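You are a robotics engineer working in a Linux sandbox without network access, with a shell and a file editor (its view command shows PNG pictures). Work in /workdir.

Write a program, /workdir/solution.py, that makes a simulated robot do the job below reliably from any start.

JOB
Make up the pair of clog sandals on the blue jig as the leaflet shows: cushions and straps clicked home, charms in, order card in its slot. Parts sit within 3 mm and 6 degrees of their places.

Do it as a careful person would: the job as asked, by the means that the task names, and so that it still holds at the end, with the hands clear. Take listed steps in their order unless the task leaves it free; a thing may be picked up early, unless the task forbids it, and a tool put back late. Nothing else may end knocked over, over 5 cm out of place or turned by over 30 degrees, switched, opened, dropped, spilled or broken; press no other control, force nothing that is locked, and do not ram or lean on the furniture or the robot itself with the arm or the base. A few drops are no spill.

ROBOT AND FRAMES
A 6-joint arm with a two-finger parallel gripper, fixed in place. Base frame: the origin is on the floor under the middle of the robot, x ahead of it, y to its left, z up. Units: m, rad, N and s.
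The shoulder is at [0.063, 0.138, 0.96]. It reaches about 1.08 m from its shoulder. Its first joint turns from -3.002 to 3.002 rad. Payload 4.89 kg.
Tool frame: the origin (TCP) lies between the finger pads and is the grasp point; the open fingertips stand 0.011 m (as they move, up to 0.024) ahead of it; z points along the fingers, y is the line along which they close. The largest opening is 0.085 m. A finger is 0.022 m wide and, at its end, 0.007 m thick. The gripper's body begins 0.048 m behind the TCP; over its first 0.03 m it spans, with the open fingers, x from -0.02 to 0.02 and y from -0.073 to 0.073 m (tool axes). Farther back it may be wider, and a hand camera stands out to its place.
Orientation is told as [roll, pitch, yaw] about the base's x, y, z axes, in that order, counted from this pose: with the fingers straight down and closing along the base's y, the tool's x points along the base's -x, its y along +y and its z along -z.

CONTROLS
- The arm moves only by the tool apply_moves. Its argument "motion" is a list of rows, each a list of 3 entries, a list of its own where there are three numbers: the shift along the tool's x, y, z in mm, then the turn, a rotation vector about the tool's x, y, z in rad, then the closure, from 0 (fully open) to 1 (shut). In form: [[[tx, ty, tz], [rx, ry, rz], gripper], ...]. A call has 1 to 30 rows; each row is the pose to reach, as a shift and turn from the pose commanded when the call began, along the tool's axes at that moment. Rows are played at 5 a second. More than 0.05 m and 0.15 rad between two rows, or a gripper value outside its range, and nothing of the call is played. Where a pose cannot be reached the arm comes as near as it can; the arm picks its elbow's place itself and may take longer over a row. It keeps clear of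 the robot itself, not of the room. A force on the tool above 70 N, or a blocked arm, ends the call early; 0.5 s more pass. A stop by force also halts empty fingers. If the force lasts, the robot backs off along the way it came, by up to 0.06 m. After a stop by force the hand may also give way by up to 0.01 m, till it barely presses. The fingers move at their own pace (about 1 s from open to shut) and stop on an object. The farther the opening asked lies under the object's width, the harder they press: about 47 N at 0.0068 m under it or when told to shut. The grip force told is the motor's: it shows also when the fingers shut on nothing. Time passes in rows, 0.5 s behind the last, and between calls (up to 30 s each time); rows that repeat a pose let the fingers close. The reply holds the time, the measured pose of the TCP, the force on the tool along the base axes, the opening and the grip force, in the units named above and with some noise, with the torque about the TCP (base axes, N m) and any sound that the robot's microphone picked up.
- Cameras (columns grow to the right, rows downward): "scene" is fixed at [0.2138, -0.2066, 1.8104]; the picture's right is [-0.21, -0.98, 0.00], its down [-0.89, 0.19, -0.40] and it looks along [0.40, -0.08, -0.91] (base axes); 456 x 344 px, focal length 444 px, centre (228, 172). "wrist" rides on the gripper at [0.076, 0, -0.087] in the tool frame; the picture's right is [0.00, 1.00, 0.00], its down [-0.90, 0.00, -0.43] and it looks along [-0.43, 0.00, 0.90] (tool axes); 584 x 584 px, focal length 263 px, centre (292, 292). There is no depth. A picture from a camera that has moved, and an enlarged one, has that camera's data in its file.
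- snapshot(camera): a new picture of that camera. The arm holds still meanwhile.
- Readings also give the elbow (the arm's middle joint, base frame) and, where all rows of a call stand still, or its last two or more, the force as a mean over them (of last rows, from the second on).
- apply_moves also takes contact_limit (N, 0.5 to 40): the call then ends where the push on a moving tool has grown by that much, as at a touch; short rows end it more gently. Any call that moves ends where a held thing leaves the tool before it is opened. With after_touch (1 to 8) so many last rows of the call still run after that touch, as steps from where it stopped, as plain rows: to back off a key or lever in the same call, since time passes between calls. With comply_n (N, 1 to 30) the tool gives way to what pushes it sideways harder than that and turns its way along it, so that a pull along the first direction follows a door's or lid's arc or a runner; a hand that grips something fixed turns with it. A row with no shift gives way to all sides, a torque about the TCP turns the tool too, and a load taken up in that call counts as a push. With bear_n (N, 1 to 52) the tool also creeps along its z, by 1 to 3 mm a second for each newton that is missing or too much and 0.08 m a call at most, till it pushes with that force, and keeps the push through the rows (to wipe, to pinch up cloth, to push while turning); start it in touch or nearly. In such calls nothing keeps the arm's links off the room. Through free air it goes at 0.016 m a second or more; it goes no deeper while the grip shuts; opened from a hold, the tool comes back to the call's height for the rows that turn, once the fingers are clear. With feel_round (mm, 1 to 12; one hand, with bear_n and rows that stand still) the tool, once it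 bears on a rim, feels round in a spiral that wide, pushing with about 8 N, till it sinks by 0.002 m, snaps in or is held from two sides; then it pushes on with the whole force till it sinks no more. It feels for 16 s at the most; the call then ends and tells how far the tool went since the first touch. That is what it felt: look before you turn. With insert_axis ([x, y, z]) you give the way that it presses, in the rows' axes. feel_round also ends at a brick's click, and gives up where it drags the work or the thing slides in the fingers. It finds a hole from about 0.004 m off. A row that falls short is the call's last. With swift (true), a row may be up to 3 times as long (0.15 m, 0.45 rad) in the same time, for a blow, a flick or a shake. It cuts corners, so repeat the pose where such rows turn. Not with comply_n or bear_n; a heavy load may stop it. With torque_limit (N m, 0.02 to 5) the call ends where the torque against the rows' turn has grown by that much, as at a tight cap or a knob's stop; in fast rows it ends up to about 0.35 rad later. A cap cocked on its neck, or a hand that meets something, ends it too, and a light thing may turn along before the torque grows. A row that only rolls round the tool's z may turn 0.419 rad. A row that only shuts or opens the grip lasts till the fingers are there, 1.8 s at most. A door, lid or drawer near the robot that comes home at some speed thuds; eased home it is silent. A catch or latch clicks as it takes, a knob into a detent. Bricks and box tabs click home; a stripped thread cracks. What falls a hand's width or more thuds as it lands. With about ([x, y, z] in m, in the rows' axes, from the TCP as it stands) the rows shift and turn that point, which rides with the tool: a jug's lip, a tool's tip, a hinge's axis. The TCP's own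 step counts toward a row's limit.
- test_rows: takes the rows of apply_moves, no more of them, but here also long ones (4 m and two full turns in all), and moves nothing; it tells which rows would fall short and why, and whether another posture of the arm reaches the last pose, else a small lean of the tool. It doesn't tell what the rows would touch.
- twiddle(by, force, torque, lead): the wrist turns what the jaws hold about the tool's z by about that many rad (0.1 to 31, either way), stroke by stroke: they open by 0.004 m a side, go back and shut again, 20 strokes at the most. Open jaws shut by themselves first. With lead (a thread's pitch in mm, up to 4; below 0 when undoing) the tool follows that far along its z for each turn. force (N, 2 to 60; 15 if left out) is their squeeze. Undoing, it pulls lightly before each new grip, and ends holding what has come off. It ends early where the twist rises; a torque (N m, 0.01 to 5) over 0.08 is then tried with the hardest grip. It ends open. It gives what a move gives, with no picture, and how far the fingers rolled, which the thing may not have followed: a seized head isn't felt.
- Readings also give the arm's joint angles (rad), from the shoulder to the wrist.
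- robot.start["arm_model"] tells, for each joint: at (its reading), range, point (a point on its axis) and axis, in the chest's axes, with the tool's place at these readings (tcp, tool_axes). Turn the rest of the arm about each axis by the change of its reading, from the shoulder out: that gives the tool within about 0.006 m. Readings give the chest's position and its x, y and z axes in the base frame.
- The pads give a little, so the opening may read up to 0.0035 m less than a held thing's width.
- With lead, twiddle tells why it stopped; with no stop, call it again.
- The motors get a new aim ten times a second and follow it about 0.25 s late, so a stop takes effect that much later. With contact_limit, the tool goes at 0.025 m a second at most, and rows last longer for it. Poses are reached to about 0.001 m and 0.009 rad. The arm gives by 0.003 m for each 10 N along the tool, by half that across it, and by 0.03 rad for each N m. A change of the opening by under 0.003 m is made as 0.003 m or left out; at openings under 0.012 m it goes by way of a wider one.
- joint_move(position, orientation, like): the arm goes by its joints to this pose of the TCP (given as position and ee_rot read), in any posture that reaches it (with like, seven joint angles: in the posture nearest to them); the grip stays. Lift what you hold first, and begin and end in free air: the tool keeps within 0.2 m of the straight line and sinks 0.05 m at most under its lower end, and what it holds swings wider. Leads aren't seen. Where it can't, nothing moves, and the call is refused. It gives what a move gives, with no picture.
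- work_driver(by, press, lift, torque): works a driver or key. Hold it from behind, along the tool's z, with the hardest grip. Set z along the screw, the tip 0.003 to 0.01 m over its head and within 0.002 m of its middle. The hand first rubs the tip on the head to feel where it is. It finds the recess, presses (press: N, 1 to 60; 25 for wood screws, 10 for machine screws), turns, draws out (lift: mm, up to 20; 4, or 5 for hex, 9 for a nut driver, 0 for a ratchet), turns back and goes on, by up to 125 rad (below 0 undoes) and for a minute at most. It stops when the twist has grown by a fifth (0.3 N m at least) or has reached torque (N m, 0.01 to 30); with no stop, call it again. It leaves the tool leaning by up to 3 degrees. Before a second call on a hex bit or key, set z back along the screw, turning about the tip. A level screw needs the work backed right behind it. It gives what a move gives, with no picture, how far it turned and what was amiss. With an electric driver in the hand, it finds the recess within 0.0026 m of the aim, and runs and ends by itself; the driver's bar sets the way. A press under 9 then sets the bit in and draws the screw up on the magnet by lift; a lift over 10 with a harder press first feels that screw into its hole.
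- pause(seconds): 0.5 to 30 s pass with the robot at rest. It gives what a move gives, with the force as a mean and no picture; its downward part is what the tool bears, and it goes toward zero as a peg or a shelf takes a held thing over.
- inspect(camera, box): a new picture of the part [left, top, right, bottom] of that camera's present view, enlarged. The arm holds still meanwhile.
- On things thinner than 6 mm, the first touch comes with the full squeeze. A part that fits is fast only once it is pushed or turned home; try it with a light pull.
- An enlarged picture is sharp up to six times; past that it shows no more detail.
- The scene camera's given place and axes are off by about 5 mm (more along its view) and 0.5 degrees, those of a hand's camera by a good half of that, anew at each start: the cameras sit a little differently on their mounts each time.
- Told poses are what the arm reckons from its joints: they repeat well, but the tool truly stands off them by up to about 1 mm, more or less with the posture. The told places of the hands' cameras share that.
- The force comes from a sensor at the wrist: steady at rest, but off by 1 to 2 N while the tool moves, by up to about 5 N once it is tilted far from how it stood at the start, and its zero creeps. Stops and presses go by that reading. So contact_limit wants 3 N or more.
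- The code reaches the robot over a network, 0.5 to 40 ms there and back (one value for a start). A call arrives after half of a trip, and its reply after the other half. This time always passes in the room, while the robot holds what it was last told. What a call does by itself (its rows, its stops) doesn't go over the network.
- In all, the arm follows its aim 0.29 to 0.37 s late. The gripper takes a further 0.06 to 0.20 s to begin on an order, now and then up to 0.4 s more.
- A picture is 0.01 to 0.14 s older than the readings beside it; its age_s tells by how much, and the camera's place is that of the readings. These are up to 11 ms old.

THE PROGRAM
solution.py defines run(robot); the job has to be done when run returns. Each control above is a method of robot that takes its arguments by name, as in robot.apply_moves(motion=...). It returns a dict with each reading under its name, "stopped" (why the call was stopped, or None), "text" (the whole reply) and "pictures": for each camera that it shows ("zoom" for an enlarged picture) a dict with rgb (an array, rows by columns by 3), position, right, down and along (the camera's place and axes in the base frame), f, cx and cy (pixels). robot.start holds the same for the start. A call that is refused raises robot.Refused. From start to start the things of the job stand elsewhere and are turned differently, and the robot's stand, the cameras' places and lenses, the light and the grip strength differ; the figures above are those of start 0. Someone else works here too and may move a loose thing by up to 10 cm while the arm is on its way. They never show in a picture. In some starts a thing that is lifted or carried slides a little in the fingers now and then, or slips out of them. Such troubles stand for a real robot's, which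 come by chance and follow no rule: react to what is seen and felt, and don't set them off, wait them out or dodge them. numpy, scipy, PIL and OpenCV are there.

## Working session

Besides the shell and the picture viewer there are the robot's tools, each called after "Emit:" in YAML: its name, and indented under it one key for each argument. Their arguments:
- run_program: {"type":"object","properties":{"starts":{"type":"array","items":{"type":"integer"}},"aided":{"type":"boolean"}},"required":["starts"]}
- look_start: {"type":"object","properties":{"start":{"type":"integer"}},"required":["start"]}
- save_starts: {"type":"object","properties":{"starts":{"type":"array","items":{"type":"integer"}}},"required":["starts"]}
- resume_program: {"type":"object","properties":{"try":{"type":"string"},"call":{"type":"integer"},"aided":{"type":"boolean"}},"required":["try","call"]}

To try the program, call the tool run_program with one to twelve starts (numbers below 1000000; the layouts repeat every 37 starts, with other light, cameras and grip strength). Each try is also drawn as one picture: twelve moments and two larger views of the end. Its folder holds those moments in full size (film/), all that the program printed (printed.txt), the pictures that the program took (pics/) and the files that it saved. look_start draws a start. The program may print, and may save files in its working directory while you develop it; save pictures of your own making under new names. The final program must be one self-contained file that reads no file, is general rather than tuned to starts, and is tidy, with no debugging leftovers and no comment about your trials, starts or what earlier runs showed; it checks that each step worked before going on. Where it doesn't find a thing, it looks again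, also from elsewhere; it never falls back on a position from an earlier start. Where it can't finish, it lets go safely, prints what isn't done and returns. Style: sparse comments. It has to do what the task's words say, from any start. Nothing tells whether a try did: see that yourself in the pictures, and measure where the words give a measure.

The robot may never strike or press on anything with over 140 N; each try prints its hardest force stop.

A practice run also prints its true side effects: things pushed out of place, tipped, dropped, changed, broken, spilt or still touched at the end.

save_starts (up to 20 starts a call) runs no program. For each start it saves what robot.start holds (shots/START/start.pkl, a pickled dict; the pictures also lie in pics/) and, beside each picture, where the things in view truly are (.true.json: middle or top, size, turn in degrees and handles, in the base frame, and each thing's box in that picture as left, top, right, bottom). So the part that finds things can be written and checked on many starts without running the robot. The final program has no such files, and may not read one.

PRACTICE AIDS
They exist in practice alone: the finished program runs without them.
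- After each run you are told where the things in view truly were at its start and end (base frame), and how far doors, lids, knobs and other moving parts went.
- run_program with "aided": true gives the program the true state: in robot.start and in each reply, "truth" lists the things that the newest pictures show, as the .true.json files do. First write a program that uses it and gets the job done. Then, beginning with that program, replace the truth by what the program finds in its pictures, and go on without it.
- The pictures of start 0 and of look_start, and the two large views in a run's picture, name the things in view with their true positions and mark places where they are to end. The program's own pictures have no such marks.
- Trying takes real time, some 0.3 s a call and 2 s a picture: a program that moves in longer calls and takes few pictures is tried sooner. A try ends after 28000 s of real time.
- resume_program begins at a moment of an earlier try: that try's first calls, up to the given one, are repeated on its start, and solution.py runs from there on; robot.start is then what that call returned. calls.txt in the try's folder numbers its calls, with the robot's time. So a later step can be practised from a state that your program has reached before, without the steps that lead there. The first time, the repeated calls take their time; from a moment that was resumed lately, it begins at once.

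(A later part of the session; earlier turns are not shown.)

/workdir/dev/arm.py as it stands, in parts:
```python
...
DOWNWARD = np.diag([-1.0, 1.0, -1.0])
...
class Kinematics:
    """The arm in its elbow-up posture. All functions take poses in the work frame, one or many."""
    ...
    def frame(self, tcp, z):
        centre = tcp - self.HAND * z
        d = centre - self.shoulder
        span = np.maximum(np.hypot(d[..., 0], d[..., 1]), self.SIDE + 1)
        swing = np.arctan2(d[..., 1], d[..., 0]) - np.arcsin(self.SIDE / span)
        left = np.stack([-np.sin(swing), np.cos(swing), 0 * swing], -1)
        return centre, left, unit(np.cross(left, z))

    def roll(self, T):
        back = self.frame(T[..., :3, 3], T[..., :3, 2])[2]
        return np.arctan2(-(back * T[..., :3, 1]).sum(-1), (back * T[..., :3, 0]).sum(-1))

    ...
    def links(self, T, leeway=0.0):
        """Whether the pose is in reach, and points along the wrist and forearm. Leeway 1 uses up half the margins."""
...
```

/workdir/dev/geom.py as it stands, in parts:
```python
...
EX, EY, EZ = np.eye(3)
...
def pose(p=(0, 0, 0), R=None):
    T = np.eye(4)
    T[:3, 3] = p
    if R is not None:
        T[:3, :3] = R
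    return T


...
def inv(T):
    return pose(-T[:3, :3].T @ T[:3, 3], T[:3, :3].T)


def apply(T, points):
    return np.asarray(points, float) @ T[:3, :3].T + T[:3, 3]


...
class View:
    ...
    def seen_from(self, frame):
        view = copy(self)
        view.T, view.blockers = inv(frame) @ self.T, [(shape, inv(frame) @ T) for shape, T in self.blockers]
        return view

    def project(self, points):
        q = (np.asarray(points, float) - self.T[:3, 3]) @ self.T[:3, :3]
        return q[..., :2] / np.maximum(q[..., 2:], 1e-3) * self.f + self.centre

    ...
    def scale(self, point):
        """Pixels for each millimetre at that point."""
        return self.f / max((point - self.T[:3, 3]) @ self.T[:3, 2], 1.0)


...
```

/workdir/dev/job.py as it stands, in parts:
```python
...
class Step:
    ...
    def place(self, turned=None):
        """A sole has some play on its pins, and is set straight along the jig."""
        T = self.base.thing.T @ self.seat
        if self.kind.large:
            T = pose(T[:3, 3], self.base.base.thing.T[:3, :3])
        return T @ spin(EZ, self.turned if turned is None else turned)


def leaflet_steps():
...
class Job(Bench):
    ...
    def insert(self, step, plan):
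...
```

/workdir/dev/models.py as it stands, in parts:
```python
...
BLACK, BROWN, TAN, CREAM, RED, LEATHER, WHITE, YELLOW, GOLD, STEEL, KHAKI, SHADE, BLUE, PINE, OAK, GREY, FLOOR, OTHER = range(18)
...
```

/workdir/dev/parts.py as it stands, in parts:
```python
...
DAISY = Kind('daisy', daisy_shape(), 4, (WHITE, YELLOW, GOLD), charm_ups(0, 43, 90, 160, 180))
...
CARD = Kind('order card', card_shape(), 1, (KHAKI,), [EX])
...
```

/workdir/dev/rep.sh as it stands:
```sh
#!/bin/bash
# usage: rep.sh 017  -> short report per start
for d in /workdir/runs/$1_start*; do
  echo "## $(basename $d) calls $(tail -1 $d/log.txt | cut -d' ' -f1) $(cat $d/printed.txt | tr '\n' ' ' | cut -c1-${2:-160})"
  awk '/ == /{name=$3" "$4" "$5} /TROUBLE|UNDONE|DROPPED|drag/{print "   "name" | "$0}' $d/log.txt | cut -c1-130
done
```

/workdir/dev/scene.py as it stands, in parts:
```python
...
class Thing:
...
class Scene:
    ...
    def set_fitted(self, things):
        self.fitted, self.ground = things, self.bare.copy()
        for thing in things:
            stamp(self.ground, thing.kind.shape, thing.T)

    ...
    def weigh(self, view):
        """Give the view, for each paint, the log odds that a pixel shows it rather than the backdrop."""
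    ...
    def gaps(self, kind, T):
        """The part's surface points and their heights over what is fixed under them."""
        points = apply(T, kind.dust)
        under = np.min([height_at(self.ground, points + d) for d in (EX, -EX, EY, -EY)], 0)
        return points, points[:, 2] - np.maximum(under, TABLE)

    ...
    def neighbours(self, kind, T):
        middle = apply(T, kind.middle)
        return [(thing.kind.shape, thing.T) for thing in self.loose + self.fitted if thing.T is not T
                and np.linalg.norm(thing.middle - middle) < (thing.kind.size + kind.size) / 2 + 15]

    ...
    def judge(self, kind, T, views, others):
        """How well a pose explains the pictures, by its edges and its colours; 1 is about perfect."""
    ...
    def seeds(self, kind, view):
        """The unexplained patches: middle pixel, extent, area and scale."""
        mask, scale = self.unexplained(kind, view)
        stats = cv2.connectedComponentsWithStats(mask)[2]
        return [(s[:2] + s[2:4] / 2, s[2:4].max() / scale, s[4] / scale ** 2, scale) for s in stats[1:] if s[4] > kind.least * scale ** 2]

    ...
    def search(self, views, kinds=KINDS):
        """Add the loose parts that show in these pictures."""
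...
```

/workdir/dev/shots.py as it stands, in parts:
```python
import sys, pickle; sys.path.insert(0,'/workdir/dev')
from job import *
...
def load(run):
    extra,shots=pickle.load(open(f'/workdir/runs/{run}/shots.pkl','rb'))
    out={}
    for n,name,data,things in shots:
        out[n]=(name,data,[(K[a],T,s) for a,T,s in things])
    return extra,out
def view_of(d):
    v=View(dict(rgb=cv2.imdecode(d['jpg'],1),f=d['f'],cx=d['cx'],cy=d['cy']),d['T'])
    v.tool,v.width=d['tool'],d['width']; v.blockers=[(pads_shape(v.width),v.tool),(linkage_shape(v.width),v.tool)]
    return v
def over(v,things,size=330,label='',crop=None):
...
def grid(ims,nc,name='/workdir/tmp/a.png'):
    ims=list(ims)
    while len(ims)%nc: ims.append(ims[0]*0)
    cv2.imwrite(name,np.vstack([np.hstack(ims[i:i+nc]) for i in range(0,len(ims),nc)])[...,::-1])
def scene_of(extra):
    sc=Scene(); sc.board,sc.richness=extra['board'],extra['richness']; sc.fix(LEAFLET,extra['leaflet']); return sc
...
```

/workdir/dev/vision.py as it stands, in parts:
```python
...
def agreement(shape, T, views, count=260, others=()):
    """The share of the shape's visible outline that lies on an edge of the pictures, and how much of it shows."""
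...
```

```bash
cd /workdir && cat > tmp/cardp.py <<'E'
import sys,glob; sys.path.insert(0,'/workdir/dev')
from shots import *
ims=[]
for d in sorted(glob.glob('/workdir/runs/0[12][0-9]_start*')):
    run=d.split('/')[-1]
    if int(run[:3])<17: continue
    try: e,S=load(run)
    except Exception as x: continue
    for n,(name,data,things) in S.items():
        if name=='in hand' and things[0][0] is CARD:
            v=view_of(data[0]); T=inv(v.tool)@things[0][1]; l=v.seen_from(v.tool)
            s=np.sign(T[0,1])
            lo,hi,far=apply(T,[(0,25*s,0),(0,25*s,45),(0,-25*s,45)])
            a,b,c=l.project(np.array([lo,hi,far]))
            sc=l.scale(lo)
            # strip rectified by the angle from the camera
            cam=l.T[:3,3]
            ang=lambda p: np.degrees(np.arctan2(cam[0]-p[0],p[2]-cam[2]))
            A=np.radians(np.arange(12,60,0.08)); ys=np.arange(-3,3,0.12)
            P=np.stack([np.c_[cam[0]-120*np.sin(A),0*A+lo[1]+y,cam[2]+120*np.cos(A)] for y in ys],1)
            px=np.float32(l.project(P))
            im=cv2.remap(l.rgb,px[...,0],px[...,1],cv2.INTER_LINEAR)
            for p in (lo,hi,far):
                r=int((ang(p)-12)/0.08); im[r,:12]=(0,255,0); im[r,-12:]=(0,255,0)
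            im=np.vstack([np.zeros((26,im.shape[1],3),np.uint8),im])
            cv2.putText(im,run[1:3]+':'+run[9:],(0,10),0,.36,(255,255,255)); cv2.putText(im,str(n),(0,22),0,.36,(255,255,255))
            ims.append(im)
            if len(ims)<3: print(lo,hi,far,ang(lo),ang(hi),ang(far))
grid(ims,30)
E
OMP_NUM_THREADS=1 python3 tmp/cardp.py
```

```text
[24.98818028 -0.05072633 48.29027876] [24.83360732 -0.0290198   3.2902089 ] [-25.16598684   0.19209193   3.46206162] 21.26005516841949 30.436644412627942 48.92099317436052
[2.56425575e+01 1.55844981e-02 4.81153719e+01] [ 2.53409108e+01 -1.53459187e-02  3.11605300e+00] [-2.46583394e+01  6.99251728e-03  3.45120075e+00] 20.345580059298232 29.2343252158687 48.01900549818211
```

View /workdir/tmp/a.png

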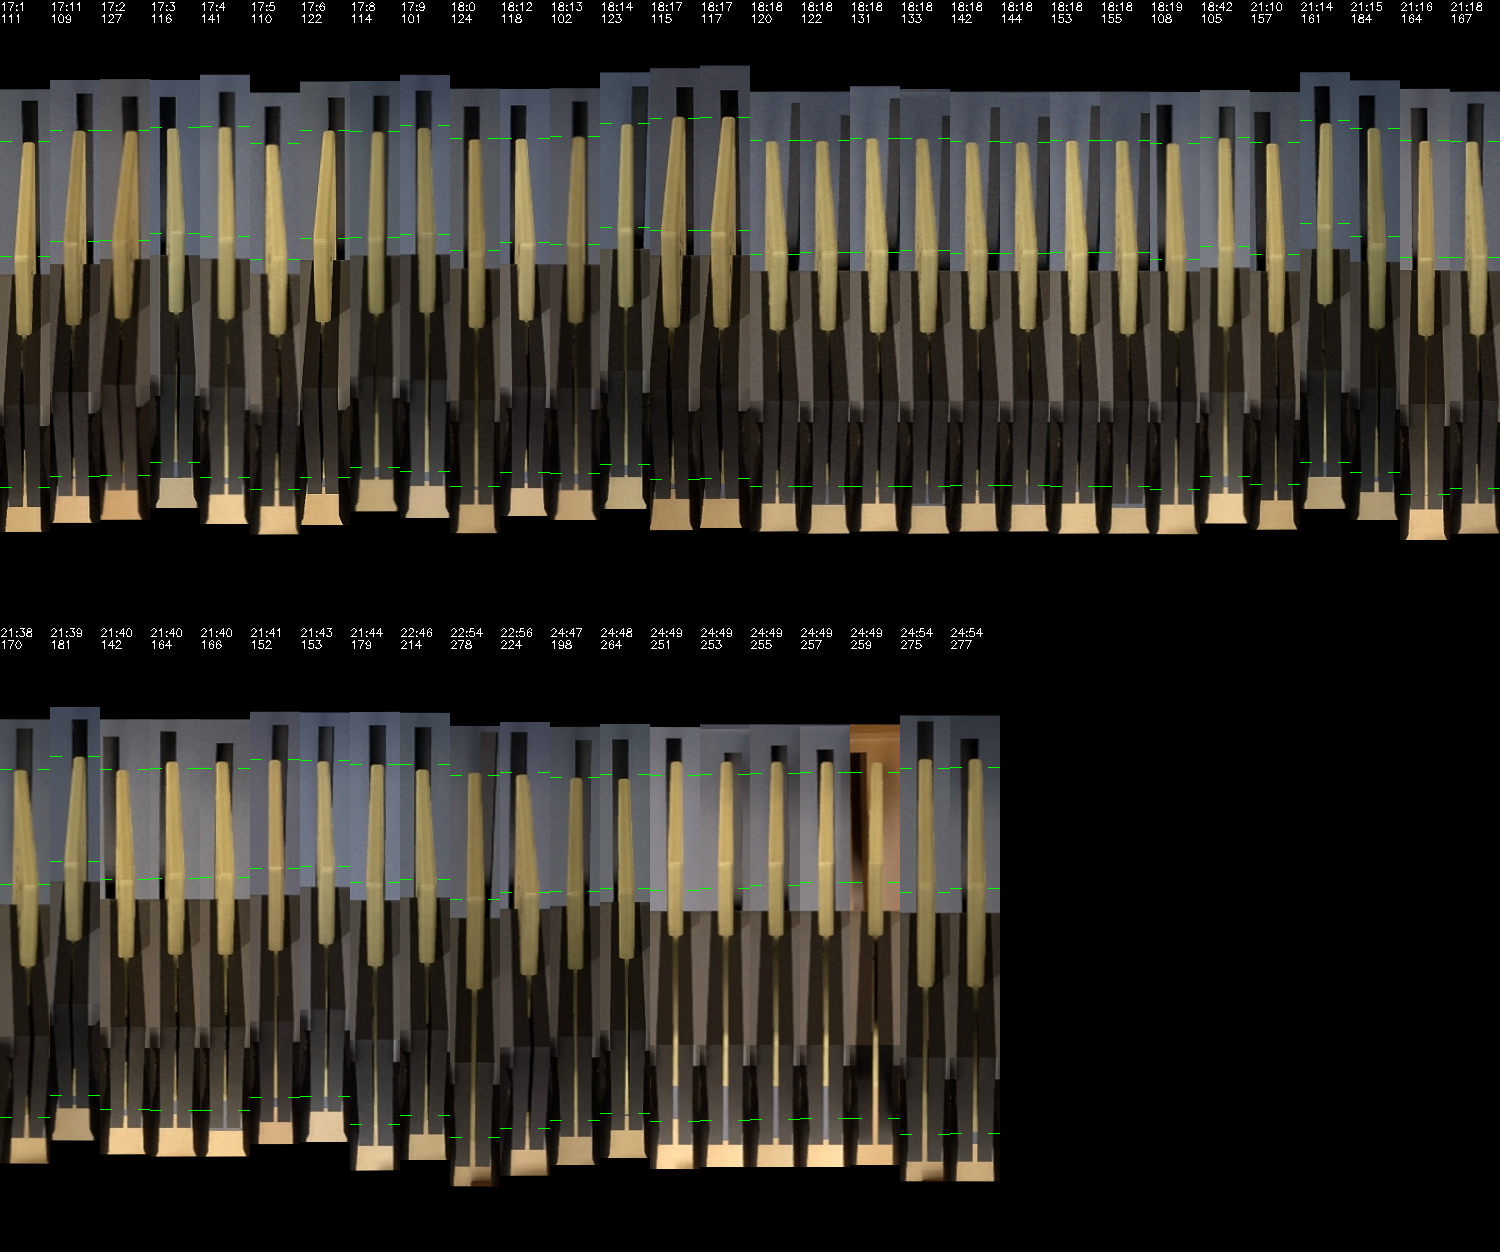

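```bash
cd /workdir && dev/rep.sh 024 200 | sed -n '/start50/,/start53/p' | tail -12; n=$(grep -n "DROPPED daisy" runs/024_start50/log.txt | tail -3); echo "$n"; grep -vE "trace|shot .* trace" runs/024_start50/log.txt | tail -75 | cut -c1-170 | head -60
```

```text
   left instep strap | c412 DROPPED instep strap [53.7 217.1 130.4] holds False
   left instep strap | c412 TROUBLE injected drop
   left instep strap | c449 DROPPED instep strap [12.0 60.4 82.2] holds False
   left instep strap | c449 TROUBLE injected drop
   left instep strap | c477 TROUBLE the instep strap does not sit in its place
   right instep strap | c528 DROPPED instep strap [13.6 -58.4 82.7] holds False
   right instep strap | c528 TROUBLE injected drop
   right instep strap | c566 DROPPED instep strap [-82.9 205.8 132.6] holds False
   right instep strap | c566 TROUBLE injected drop
   left daisy 2 | c646 DROPPED daisy [65.2 31.5 98.3] holds False
   left daisy 2 | c646 TROUBLE injected drop
## 024_start53 calls c195 Stopped: the left heel tip could not be fitted Traceback (most recent call last):   File "solution.py", line 2167, in run     job.assemble()     ~~~~~~~~~~~~^^   File "solution.py", line 2130, in asse
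532:c646 DROPPED daisy [65.2 31.5 98.3] holds False
c800    shot 216 survey order card 0.84 stud 0.88
c800 missing [('daisy', 1)] least (np.float64(0.81), 'stud')
c800 == right daisy 2 4
c830    shot 220 survey order card 0.84 stud 0.88
c830 missing [('daisy', 1)] least (np.float64(0.81), 'stud')
c830 == right daisy 2 5
c860    shot 224 survey order card 0.84 stud 0.88
c860 missing [('daisy', 1)] least (np.float64(0.81), 'stud')
c860 == right daisy 2 6
c890    shot 228 survey order card 0.84 stud 0.88
c890 missing [('daisy', 1)] least (np.float64(0.81), 'stud')
c890 == right daisy 2 7
c920    shot 232 survey order card 0.84 stud 0.88
c920 missing [('daisy', 1)] least (np.float64(0.81), 'stud')
c920 == right daisy 2 8
c950    shot 236 survey order card 0.84 stud 0.88
c950 missing [('daisy', 1)] least (np.float64(0.81), 'stud')
c950 == right daisy 2 9
c980    shot 240 survey order card 0.84 stud 0.88
c980 missing [('daisy', 1)] least (np.float64(0.81), 'stud')
c980 == right daisy 2 10
c1010    shot 244 survey order card 0.84 stud 0.88
c1010 missing [('daisy', 1)] least (np.float64(0.81), 'stud')
c1010 == right daisy 2 11
c1040    shot 248 survey order card 0.84 stud 0.88
c1040 missing [('daisy', 1)] least (np.float64(0.81), 'stud')
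c1040 == right daisy 2 12
c1070    shot 252 survey order card 0.84 stud 0.88
c1070 missing [('daisy', 1)] least (np.float64(0.81), 'stud')
c1070 == right daisy 2 13
c1100    shot 256 survey order card 0.84 stud 0.88
c1100 missing [('daisy', 1)] least (np.float64(0.81), 'stud')
c1100 == right daisy 2 14
c1130    shot 260 survey order card 0.84 stud 0.88
c1130 missing [('daisy', 1)] least (np.float64(0.81), 'stud')
c1130 == right daisy 2 15
c1160    shot 264 survey order card 0.84 stud 0.88
c1160 missing [('daisy', 1)] least (np.float64(0.81), 'stud')
c1160 == right daisy 2 16
c1190    shot 268 survey order card 0.84 stud 0.88
c1190 missing [('daisy', 1)] least (np.float64(0.81), 'stud')
c1190 == right daisy 2 17
c1220    shot 272 survey order card 0.84 stud 0.88
c1220 missing [('daisy', 1)] least (np.float64(0.81), 'stud')
c1220 == right daisy 2 18
c1250    shot 276 survey order card 0.84 stud 0.88
c1250 missing [('daisy', 1)] least (np.float64(0.81), 'stud')
c1250 == right daisy 2 19
c1280    shot 280 survey order card 0.84 stud 0.88
c1280 missing [('daisy', 1)] least (np.float64(0.81), 'stud')
c1280 == right daisy 2 20
c1310    shot 284 survey order card 0.84 stud 0.88
c1310 missing [('daisy', 1)] least (np.float64(0.81), 'stud')
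c1313 refit jig 0.82 0.66 [-0.3 -0.5] 0.00 -> [-0.3 -0.5] 0.00
c1313    shot 285 refit jig 0.82
c1313 AUDIT left heel tip [0.3 0.6 -0.4] yaw 0.07 tilt 0
c1313 AUDIT right heel tip [0.4 0.0 -0.4] yaw -0.93 tilt 0
c1313 AUDIT left heel [0.3 0.6 0.1] yaw 0.07 tilt 0
c1313 AUDIT right heel [0.4 0.0 0.1] yaw -0.93 tilt 0
c1313 AUDIT left sole [-0.8 2.4 0.1] yaw 0.07 tilt 0
```

```bash
cd /workdir && dev/rep.sh 024 200 | sed -n '/start55/,/start76/p' | tail -22; awk '/== right toe strap 1$/{f=1} f' runs/024_start55/log.txt | grep -vE "trace" | cut -c1-170 | head -70
```

```text
## 024_start55 calls c1194 Stopped: the right toe strap could not be fitted Traceback (most recent call last):   File "solution.py", line 2167, in run     job.assemble()     ~~~~~~~~~~~~^^   File "solution.py", line 2130, in as
   right heel tip | c76 DROPPED heel tip [-97.3 -56.5 63.1] holds True
   right heel tip | c76 TROUBLE injected drop
   left heel 1 | c146 DROPPED heel [-96.9 55.8 89.2] holds False
   left heel 1 | c146 TROUBLE injected drop
   right heel 1 | c193 DROPPED heel [-52.2 -281.6 88.2] holds False
   right heel 1 | c193 TROUBLE injected drop
   left sole 1 | c238 DROPPED left sole [-8.6 55.0 76.9] holds False
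   left sole 1 | c238 TROUBLE injected drop
   left sole 3 | c269 TROUBLE the left sole does not sit in its place
   right cushion 1 | c360 DROPPED cushion [-112.4 -243.3 73.5] holds False
   right cushion 1 | c360 TROUBLE injected drop
   left toe strap | c470 DROPPED toe strap [63.3 102.3 85.9] holds False
   left toe strap | c470 TROUBLE injected drop
   left toe strap | c508 DROPPED toe strap [62.8 53.2 78.8] holds False
   left toe strap | c508 TROUBLE injected drop
   left toe strap | c520 TROUBLE the toe strap is not where it was seen
   left toe strap | c538 TROUBLE stopped in row 7: the held thing left the tool; the commanded pose is now the measured one
## 024_start76 calls c895 Stopped: the left stud could not be fitted Traceback (most recent call last):   File "solution.py", line 2167, in run     job.assemble()     ~~~~~~~~~~~~^^   File "solution.py", line 2130, in assemble
c591 == right toe strap 1
c621    shot 146 survey instep strap 0.88 instep strap 0.87
c621 missing [('toe strap', 1)] least (np.float64(0.48), 'daisy')
c621 == right toe strap 2
c651    shot 150 survey instep strap 0.88 instep strap 0.87
c651 missing [('toe strap', 1), ('daisy', 1)] least (np.float64(0.6), 'daisy')
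c651 == right toe strap 3
c681    shot 154 survey instep strap 0.88 instep strap 0.87
c681 missing [('toe strap', 1), ('daisy', 1)] least (np.float64(0.6), 'daisy')
c681 == right toe strap 4
c711    shot 158 survey instep strap 0.88 instep strap 0.87
c711 missing [('toe strap', 1)] least (np.float64(0.47), 'daisy')
c711 == right toe strap 5
c741    shot 162 survey instep strap 0.88 instep strap 0.87
c741 missing [('toe strap', 1), ('daisy', 1)] least (np.float64(0.55), 'daisy')
c741 == right toe strap 6
c771    shot 166 survey instep strap 0.88 instep strap 0.87
c771 missing [('toe strap', 1), ('daisy', 1)] least (np.float64(0.55), 'daisy')
c771 == right toe strap 7
c801    shot 170 survey instep strap 0.88 instep strap 0.87
c801 missing [('toe strap', 1)] least (np.float64(0.5), 'daisy')
c801 == right toe strap 8
c831    shot 174 survey instep strap 0.88 instep strap 0.87
c831 missing [('toe strap', 1), ('daisy', 1)] least (np.float64(0.55), 'daisy')
c831 == right toe strap 9
c861    shot 178 survey instep strap 0.88 instep strap 0.87
c861 missing [('toe strap', 1)] least (np.float64(0.47), 'daisy')
c861 == right toe strap 10
c891    shot 182 survey instep strap 0.88 instep strap 0.87
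c891 missing [('toe strap', 1)] least (np.float64(0.42), 'daisy')
c891 == right toe strap 11
c921    shot 186 survey instep strap 0.88 instep strap 0.87
c921 missing [('toe strap', 1)] least (np.float64(0.48), 'daisy')
c921 == right toe strap 12
c951    shot 190 survey instep strap 0.88 instep strap 0.87
c951 missing [('toe strap', 1), ('daisy', 1)] least (np.float64(0.55), 'daisy')
c951 == right toe strap 13
c981    shot 194 survey instep strap 0.88 instep strap 0.87
c981 missing [('toe strap', 1)] least (np.float64(0.45), 'daisy')
c981 == right toe strap 14
c1011    shot 198 survey instep strap 0.88 instep strap 0.87
c1011 missing [('toe strap', 1)] least (np.float64(0.44), 'daisy')
c1011 == right toe strap 15
c1041    shot 202 survey instep strap 0.88 instep strap 0.87
c1041 missing [('toe strap', 1), ('daisy', 1)] least (np.float64(0.55), 'daisy')
c1041 == right toe strap 16
c1071    shot 206 survey instep strap 0.88 instep strap 0.87
c1071 missing [('toe strap', 1)] least (np.float64(0.43), 'daisy')
c1071 == right toe strap 17
c1101    shot 210 survey instep strap 0.88 instep strap 0.87
c1101 missing [('toe strap', 1)] least (np.float64(0.47), 'daisy')
c1101 == right toe strap 18
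c1131    shot 214 survey instep strap 0.88 instep strap 0.87
c1131 missing [('toe strap', 1)] least (np.float64(0.46), 'daisy')
c1131 == right toe strap 19
c1161    shot 218 survey instep strap 0.88 instep strap 0.87
c1161 missing [('toe strap', 1)] least (np.float64(0.46), 'daisy')
c1161 == right toe strap 20
c1191    shot 222 survey instep strap 0.88 instep strap 0.87
c1191 missing [('toe strap', 1)] least (np.float64(0.43), 'daisy')
c1194 refit jig 0.82 0.66 [0.5 -0.1] -0.08 -> [0.5 -0.1] -0.08
c1194    shot 223 refit jig 0.82
c1194 AUDIT left heel tip [0.0 0.5 -0.5] yaw 0.03 tilt 0
c1194 AUDIT right heel tip [-0.5 0.6 -0.5] yaw 0.03 tilt 0
c1194 AUDIT left heel [-0.7 1.2 0.0] yaw 0.03 tilt 0
c1194 AUDIT right heel [-1.2 -0.1 0.0] yaw 0.03 tilt 0
c1194 AUDIT left sole [-0.4 1.7 0.0] yaw 0.03 tilt 0
c1194 AUDIT right sole [-0.9 -0.3 0.0] yaw 0.03 tilt 0
c1194 AUDIT left cushion [0.1 0.5 0.5] yaw 0.03 tilt 0
c1194 AUDIT right cushion [-0.4 0.6 0.5] yaw 180.03 tilt 0
```

```bash
cd /workdir && sed -n '/^c508 DROPPED/,/^c591/p' runs/024_start55/log.txt | grep -v trace | cut -c1-150 | head -40; python3 dev/shots.py 024_start50:285 024_start55:223 -s 700 -c 2
```

```text
c508 DROPPED toe strap [62.8 53.2 78.8] holds False
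c508 TROUBLE injected drop
c514    shot 117 round toe strap 0.97 instep strap 0.88
c514 missing []
c514 == left toe strap 6
c520    shot 121 examine toe strap 0.48
c520 examined toe strap 0.48 [94.5 50.8 54.6]r[168.5 -0.1 63.1] tilt 138.93 moved [1.7 0.1 1.6]
c520 TROUBLE the toe strap is not where it was seen
c526    shot 122 round toe strap 0.97 instep strap 0.88
c526 missing [('toe strap', 1)]
c526 == left toe strap 8
c532    shot 126 examine toe strap 0.92
c532 examined toe strap 0.92 [55.0 -311.9 0.9]r[-0.0 0.0 -0.0] tilt 0.02 moved [-0.1 0.2 0.9]
c532 plan direct cost 0.03 w 30.00 gap 6.00 short 0.00 slants 0.02 0.00 place [62.9 53.3 27.0]r[0.0 0.0 0.1]
c534    shot 127 hover toe strap 1.03
c534 hover 1.03 [-0.1 -0.2 -0.0] [0.0 -0.0 0.0]
c536 gripped 29.90 of 30.00 force 47.20 [0.7 -0.1 1.1] None [0.0 -0.2 0.2]
c538 TROUBLE stopped in row 7: the held thing left the tool; the commanded pose is now the measured one
c544    shot 128 round instep strap 0.88 instep strap 0.87
c544 missing [('toe strap', 1)]
c544 == left toe strap 10
c550    shot 132 examine toe strap 0.79
c550 examined toe strap 0.79 [58.5 -231.2 16.0]r[-122.4 -9.7 -122.9] tilt 89.79 moved [-0.2 -0.1 0.9]
c550 plan staged cost 2.64 w 82.00 gap 6.00 short 0.00 slants 22.29 67.50 place [-121.0 -299.0 0.0]r[0.0 0.0 0.0]
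c552    shot 133 hover toe strap 0.87
c552 hover 0.87 [0.1 0.5 -0.2] [-0.0 0.3 0.1]
c554 gripped 81.70 of 82.00 force 46.90 [1.6 0.7 0.7] None [0.2 0.5 0.9]
c558 in hand 0.71 0.83 [0.7 0.0 1.3] [0.1 3.6 -0.0]
c558    shot 134 in hand toe strap 0.83
c559 set down [-0.2 0.2 0.5]
c561 == left toe strap 11
c567    shot 138 examine toe strap 0.88
c567 examined toe strap 0.88 [-121.0 -298.8 1.0]r[-0.0 -0.1 0.2] tilt 0.06 moved [0.2 -0.1 0.5]
c567 plan direct cost 0.03 w 30.00 gap 6.00 short 0.00 slants 0.06 0.00 place [62.9 53.3 27.0]r[0.0 0.0 0.1]
c569    shot 139 hover toe strap 1.03
c569 hover 1.03 [0.0 0.1 0.0] [0.0 0.0 0.0]
c571 gripped 29.90 of 30.00 force 46.90 [0.7 -0.4 1.3] None [0.2 0.3 -0.0]
c574 in hand 0.86 0.86 [-0.3 0.2 0.1] [-0.1 0.2 0.2]
c574    shot 140 in hand toe strap 0.86
c575 refit left sole 0.78 0.36 [-0.1 -0.2] 0.02 -> [-98.0 56.5] 0.09
```

View /workdir/tmp/a.png

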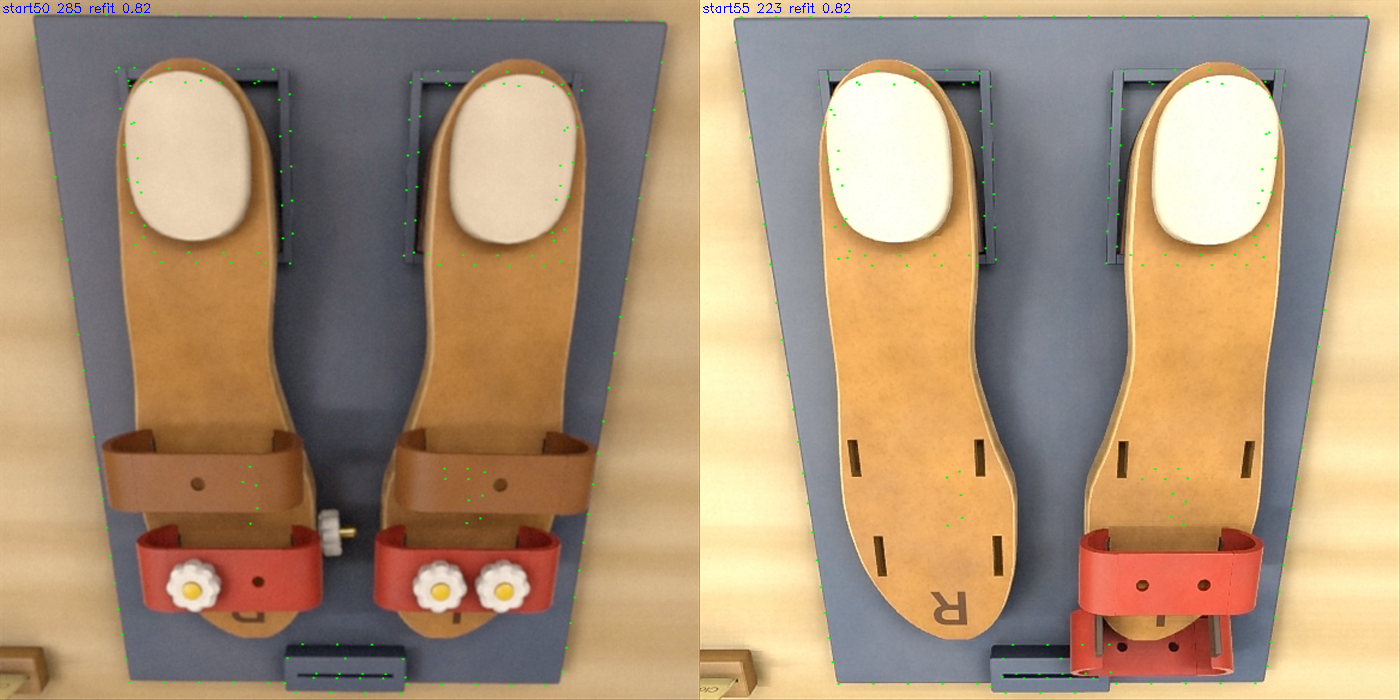

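```bash
cd /workdir && sed -n '/^c646 DROPPED/,/^c670/p' runs/024_start50/log.txt | grep -v trace | cut -c1-150 | head -8; cat tmp/tum.py | head -40; python3 dev/shots.py 024_start55:117,121 024_start50:175 -s 500 -c 3
```

```text
c646 DROPPED daisy [65.2 31.5 98.3] holds False
c646 TROUBLE injected drop
c652    shot 185 round order card 0.84 daisy 0.79
c652 missing [('daisy', 1)]
c655 refit daisy 0.91 0.76 [0.0 1.5] 0.36 -> [60.9 67.5] 44.79
c655    shot 186 refit daisy 0.91
c661 refit toe strap 0.65 0.47 [0.3 1.2] 0.57 -> [61.0 53.6] -0.00
c661    shot 187 refit toe strap 0.65
import sys,time; sys.path.insert(0,'/workdir/dev')
from shots import *
def built(sc,n):
    steps=leaflet_steps()
    for s in steps[:n]: s.thing=Thing(s.kind,s.place())
    sc.set_fitted([s.thing for s in steps[:n]])
ims=[]
for run,shot,n,kind,spot in [('022_start51',113,8,TOE_STRAP,(-55,-10,40)),('022_start52',74,9,TOE_STRAP,(50,-30,45)),('022_start52',78,9,TOE_STRAP,(50,-30,45)),('022_start52',87,9,TOE_STRAP,(50,-30,45))]:
    e,S=load(run); sc=scene_of(e); built(sc,n)
    views=[sc.weigh(view_of(d)) for d in S[shot][1]]
    t=time.time(); th=sc.tumbled(kind,np.array(spot,float),views); print(time.time()-t,th.score,th.middle.round(1),th.T[2,:3].round(2))
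    ims+=[over(v,[(kind,th.T)],400,crop=(th.middle,70)) for v in views]
grid(ims,4)
```

View /workdir/tmp/a.png

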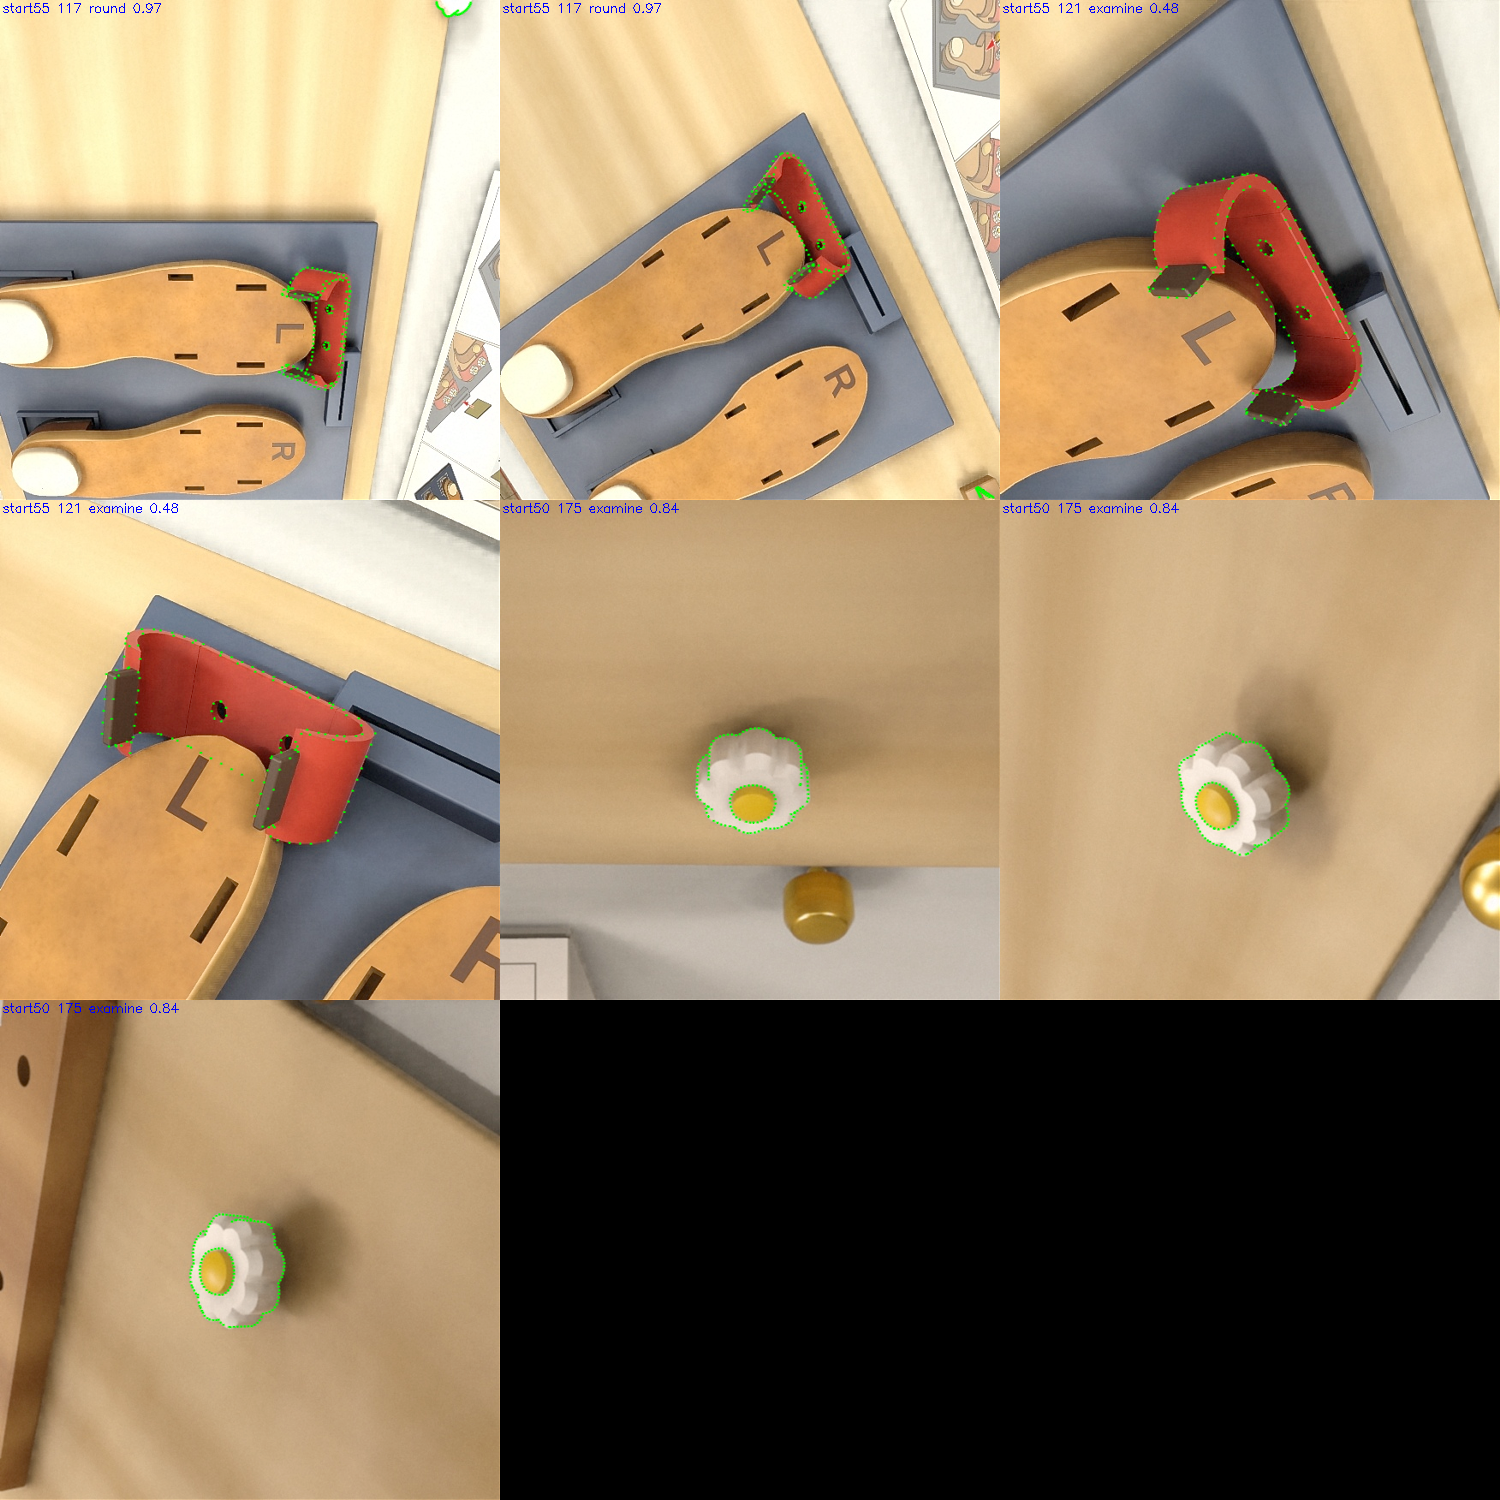

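```bash
cd /workdir && cat > tmp/d1.py <<'E'
import sys,time; sys.path.insert(0,'/workdir/dev')
from shots import *
def built(sc,n):
    steps=leaflet_steps()
    for s in steps[:n]: s.thing=Thing(s.kind,s.place())
    sc.set_fitted([s.thing for s in steps[:n]])
e,S=load('024_start55'); sc=scene_of(e); built(sc,8)
views=[sc.weigh(view_of(d)) for d in S[121][1]]
k,T,s=S[121][2][0]
o=sc.neighbours(k,T)
print(len(o),'judge',sc.judge(k,T,views,o),'agree',agreement(k.shape,T,views,200,sc.fixed[2:7]+o),'gap',sc.gaps(k,T)[1].min())
ims=[cv2.resize(np.uint8(np.clip(128+42*np.float32(v.odds[RED]),0,255)),(400,400))[...,None].repeat(3,2) for v in views]
e,S=load('024_start50'); sc=scene_of(e); built(sc,13)
views=[sc.weigh(view_of(d)) for d in S[185][1]]
for v in views:
    print([(s[0].round(),round(s[2])) for s in sc.seeds(DAISY,v)])
    ims.append(over(v,[],400,crop=(np.array([35,-8,25.]),50)))
    for p in (WHITE,GOLD):
        w=copy(v); w.rgb=np.uint8(np.clip(128+42*np.float32(v.odds[p]),0,255))[...,None].repeat(3,2)
        ims.append(over(w,[],400,crop=(np.array([35,-8,25.]),50)))
grid(ims,4)
E
OMP_NUM_THREADS=1 python3 tmp/d1.py
```

```text
2 judge 0.8094751270542095 agree (np.float64(0.8831320745438299), 0.71) gap -19.695143412539437
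[(array([288., 322.]), 9)]
[(array([336., 254.]), 30)]
```

View /workdir/tmp/a.png

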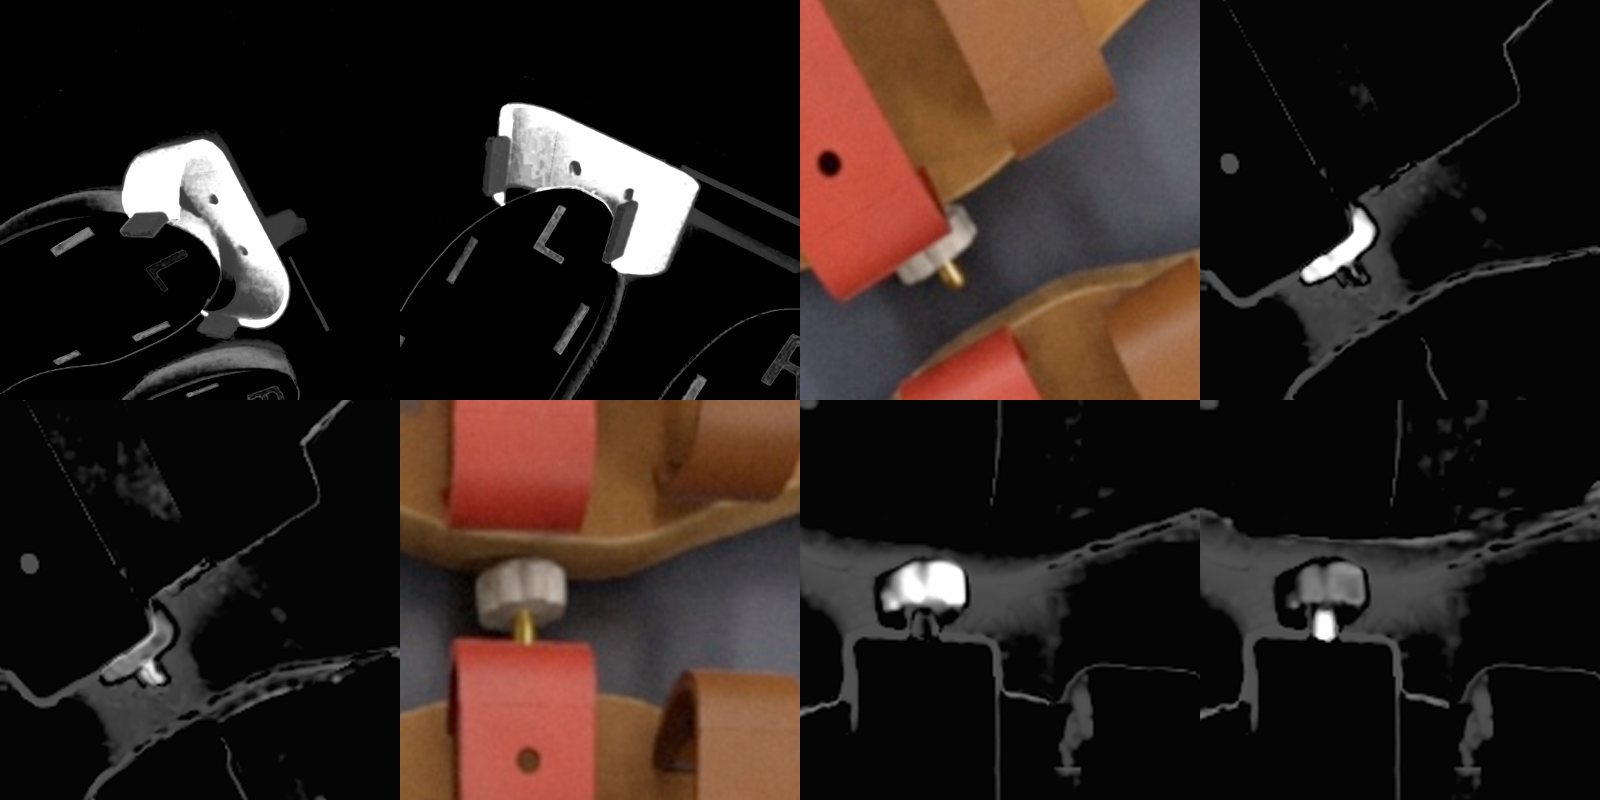

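```bash
cd /workdir && grep -n -B8 -m1 "no free way" runs/024_start76/log.txt | cut -c1-170; n=$(grep -m1 "no free way" runs/024_start76/log.txt | cut -d' ' -f1); grep -B4 -A2 "^$n " runs/024_start76/text.txt | cut -c1-330; cat > tmp/d2.py <<'E'
import sys,re; sys.path.insert(0,'/workdir/dev')
from shots import *
e,S=load('024_start76'); sc=scene_of(e)
arm=Kinematics.__new__(Kinematics); arm.shoulder=e['shoulder']; arm.left=e['base'][:3,:3]@EY; arm.shunned=[]
l=[l for l in open('/workdir/runs/024_start76/text.txt') if l.startswith(sys.argv[1]+' ')][0]
p=np.array(eval(re.search(r'position: (\[.*?\])',l)[1]))*1000; r=eval(re.search(r'ee_rot: (\[.*?\])',l)[1])
T=e['base']@pose(p,Rotation.from_euler('xyz',r).as_matrix()@DOWNWARD)
print(T.round(2),arm.shoulder)
for h in (0,60,120,200,300):
    P=pose(h*EZ)@T; z=P[:3,2]
    c,left,back=arm.frame(P[:3,3],z); w=c+100*back-134*left
    print(h,arm.links(P,1)[0],'span',np.linalg.norm(w-arm.shoulder).round(),'roll',arm.roll(P).round(2),'lz',(left@z).round(2),'swing',np.arccos(left@arm.left).round(2),'hspan',np.hypot(*(c-arm.shoulder)[:2]).round())
E
OMP_NUM_THREADS=1 python3 tmp/d2.py $n; grep -h "fell short\|meet the robot" runs/02[1-4]_start*/text.txt | cut -c1-420 | head -8
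```

```text
658-c849 plan staged cost 2.19 w 18 gap 6.00 short 0.00 slants 44.98 53.00 place [-161.3 -293.5 7.8]r[-0.8 89.6 72.9]
659-c851    shot 229 hover stud 0.94
660-c851 hover 0.94 [-0.5 -0.1 0.0] [-0.0 0.0 -0.0]
661-c853 gripped 18.00 of 18 force 35.30 [-0.1 3.0 3.9] None [-0.2 -0.5 0.3]
662-c856 in hand 0.85 0.85 [-0.3 0.0 -0.3] [-0.0 -0.3 -0.0]
663-c856    shot 230 in hand stud 0.85
664-c857 set down [-0.5 -0.4 1.8]
665-c859 == left stud 3
666:c859 TROUBLE there is no free way
c855 apply_moves {} 30 time_s: 1590.7 | position: [0.3081, -0.3837, 0.7968] | ee_rot: [-0.019, -0.93, 0.021] | ft_force: [2.0, -1.7, -2.4] | moment: [0.12, 0.04, 0.16] | grip_width: 0.018 | grasp_force: 35.4 | 
c856 inspect {'camera': 'wrist', 'box': [241, 283, 339, 381]} 0 5.96 times; it has an f, cx and cy of its own
c857 apply_moves {'contact_limit': 3.5} 15 time_s: 1594.5 | position: [0.3082, -0.3835, 0.7728] | ee_rot: [-0.031, -0.927, 0.031] | ft_force: [1.8, -1.6, -1.2] | moment: [0.11, 0.08, 0.13] | grip_width: 0.018 | grasp_force: 35.3 | stopped in row 15: the force on the tool changed by as much as was asked; the commanded pose now li
c858 apply_moves {} 2 time_s: 1595.8 | position: [0.3083, -0.3835, 0.7729] | ee_rot: [-0.024, -0.92, 0.028] | ft_force: [1.6, -1.1, -1.7] | mean force: [1.69, -1.38, -1.72] | moment: [0.08, 0.09, 0.09] | grip_width: 0.0253 | grasp_force: 0.0 | 
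c859 apply_moves {} 5 time_s: 1597.4 | position: [0.273, -0.3832, 0.8003] | ee_rot: [-0.026, -0.92, 0.028] | ft_force: [2.2, -1.2, -2.6] | moment: [0.08, 0.03, 0.09] | grip_width: 0.0253 | grasp_force: 0.0 | 
c860 pause {'seconds': 1.0} 0 time_s: 1599.5 | position: [0.2731, -0.3832, 0.8001] | ee_rot: [-0.025, -0.92, 0.028] | ft_force: [2.2, -1.4, -2.5] | mean force: [2.26, -1.32, -2.42] | moment: [0.09, 0.05, 0.1] | grip_width: 0.0253 | grasp_force: 0.0 | 
c861 apply_moves {} 3 time_s: 1600.7 | position: [0.2728, -0.384, 0.8252] | ee_rot: [-0.026, -0.918, 0.028] | ft_force: [2.3, -1.6, -2.0] | moment: [0.11, 0.1, 0.13] | grip_width: 0.0253 | grasp_force: 0.1 | 
[[-4.2000e-01 -7.1000e-01  5.7000e-01 -1.9152e+02]
 [-4.4000e-01  7.0000e-01  5.6000e-01 -3.2294e+02]
 [-8.0000e-01 -2.0000e-02 -6.1000e-01  5.1670e+01]
 [ 0.0000e+00  0.0000e+00  0.0000e+00  1.0000e+00]] [-613.36197996 -202.85379136  211.36820207]
0 False span 266.0 roll -2.06 lz 0.76 swing 1.87 hspan 383.0
60 False span 278.0 roll -2.06 lz 0.76 swing 1.87 hspan 383.0
120 False span 302.0 roll -2.06 lz 0.76 swing 1.87 hspan 383.0
200 False span 347.0 roll -2.06 lz 0.76 swing 1.87 hspan 383.0
300 False span 418.0 roll -2.06 lz 0.76 swing 1.87 hspan 383.0
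c553 apply_moves {} 30 time_s: 1061.7 | position: [0.3008, -0.4031, 0.8472] | ee_rot: [-0.068, 1.025, 0.771] | ft_force: [-1.0, 0.0, -1.4] | moment: [-0.1, -0.01, -0.04] | grip_width: 0.0304 | grasp_force: 0.1 | out of reach, approached as far as the arm can: row 27 (row 27: the arm would meet the robot's body; short by 0.004 m and 0.07 rad) | 
c1 apply_moves {} 24 time_s: 3.3 | position: [-0.0315, -0.521, 1.0901] | ee_rot: [0.002, 0.0, -1.323] | ft_force: [-0.7, 0.0, -0.1] | moment: [0.01, -0.09, -0.01] | grip_width: 0.0851 | grasp_force: 0.1 | out of reach, approached as far as the arm can: row 13 (row 13: the arm would meet the robot's body; short by 0.012 m and 0.035 rad) | 
c274 apply_moves {} 9 time_s: 481.3 | position: [0.8765, -0.0833, 0.8475] | ee_rot: [-0.138, 1.021, 1.513] | ft_force: [-0.2, -2.5, 1.1] | moment: [0.23, -0.07, -0.05] | grip_width: 0.0853 | grasp_force: 0.0 | out of reach, approached as far as the arm can: row 6 (row 6: the arm would meet the robot's body; short by 0.004 m and 0.087 rad) | 
c367 apply_moves {} 8 time_s: 824.6 | position: [0.7899, 0.0035, 0.8476] | ee_rot: [-0.478, 1.005, 1.281] | ft_force: [-0.5, -1.6, 3.3] | moment: [0.48, 0.15, 0.24] | grip_width: 0.0852 | grasp_force: 0.0 | out of reach, approached as far as the arm can: row 3 (row 3: the arm would meet the robot's body; short by 0.007 m and 0.122 rad) | 
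c448 apply_moves {} 12 time_s: 718.1 | position: [0.8223, -0.2399, 0.8471] | ee_rot: [-0.082, 1.034, 1.33] | ft_force: [-1.3, 0.1, 0.8] | moment: [0.04, -0.09, 0.18] | grip_width: 0.0851 | grasp_force: 0.0 | out of reach, approached as far as the arm can: row 9 (row 9: the arm would meet the robot's body; short by 0.002 m and 0.052 rad) | 
c520 apply_moves {'contact_limit': 6} 11 time_s: 959.5 | position: [0.4321, -0.6338, 0.7682] | ee_rot: [0.267, 0.988, 0.932] | ft_force: [-0.4, 1.4, 0.2] | moment: [-0.15, -0.03, 0.22] | grip_width: 0.0852 | grasp_force: 0.0 | out of reach, approached as far as the arm can: row 9 (row 9: the arm would meet the robot's body; short by 0.006 m and 0.0 rad) | 
c664 apply_moves {} 17 time_s: 1233.7 | position: [0.1952, -0.5338, 0.8433] | ee_rot: [-0.03, 1.021, 0.438] | ft_force: [-0.7, 1.2, -0.4] | moment: [-0.18, 0.01, 0.22] | grip_width: 0.0336 | grasp_force: 0.1 | out of reach, approached as far as the arm can: row 15 (row 15: the arm would meet the robot's body; short by 0.027 m and 0.035 rad) | 
c865 apply_moves {} 3 time_s: 1606.8 | position: [0.2729, -0.3836, 0.8543] | ee_rot: [-0.024, -0.92, 0.028] | ft_force: [2.4, -1.2, -2.5] | moment: [0.07, 0.05, 0.08] | grip_width: 0.0253 | grasp_force: 0.1 | out of reach, approached as far as the arm can: row 1 (row 1: the arm would meet the robot's body; short by 0.004 m and 0.0 rad) | 
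```

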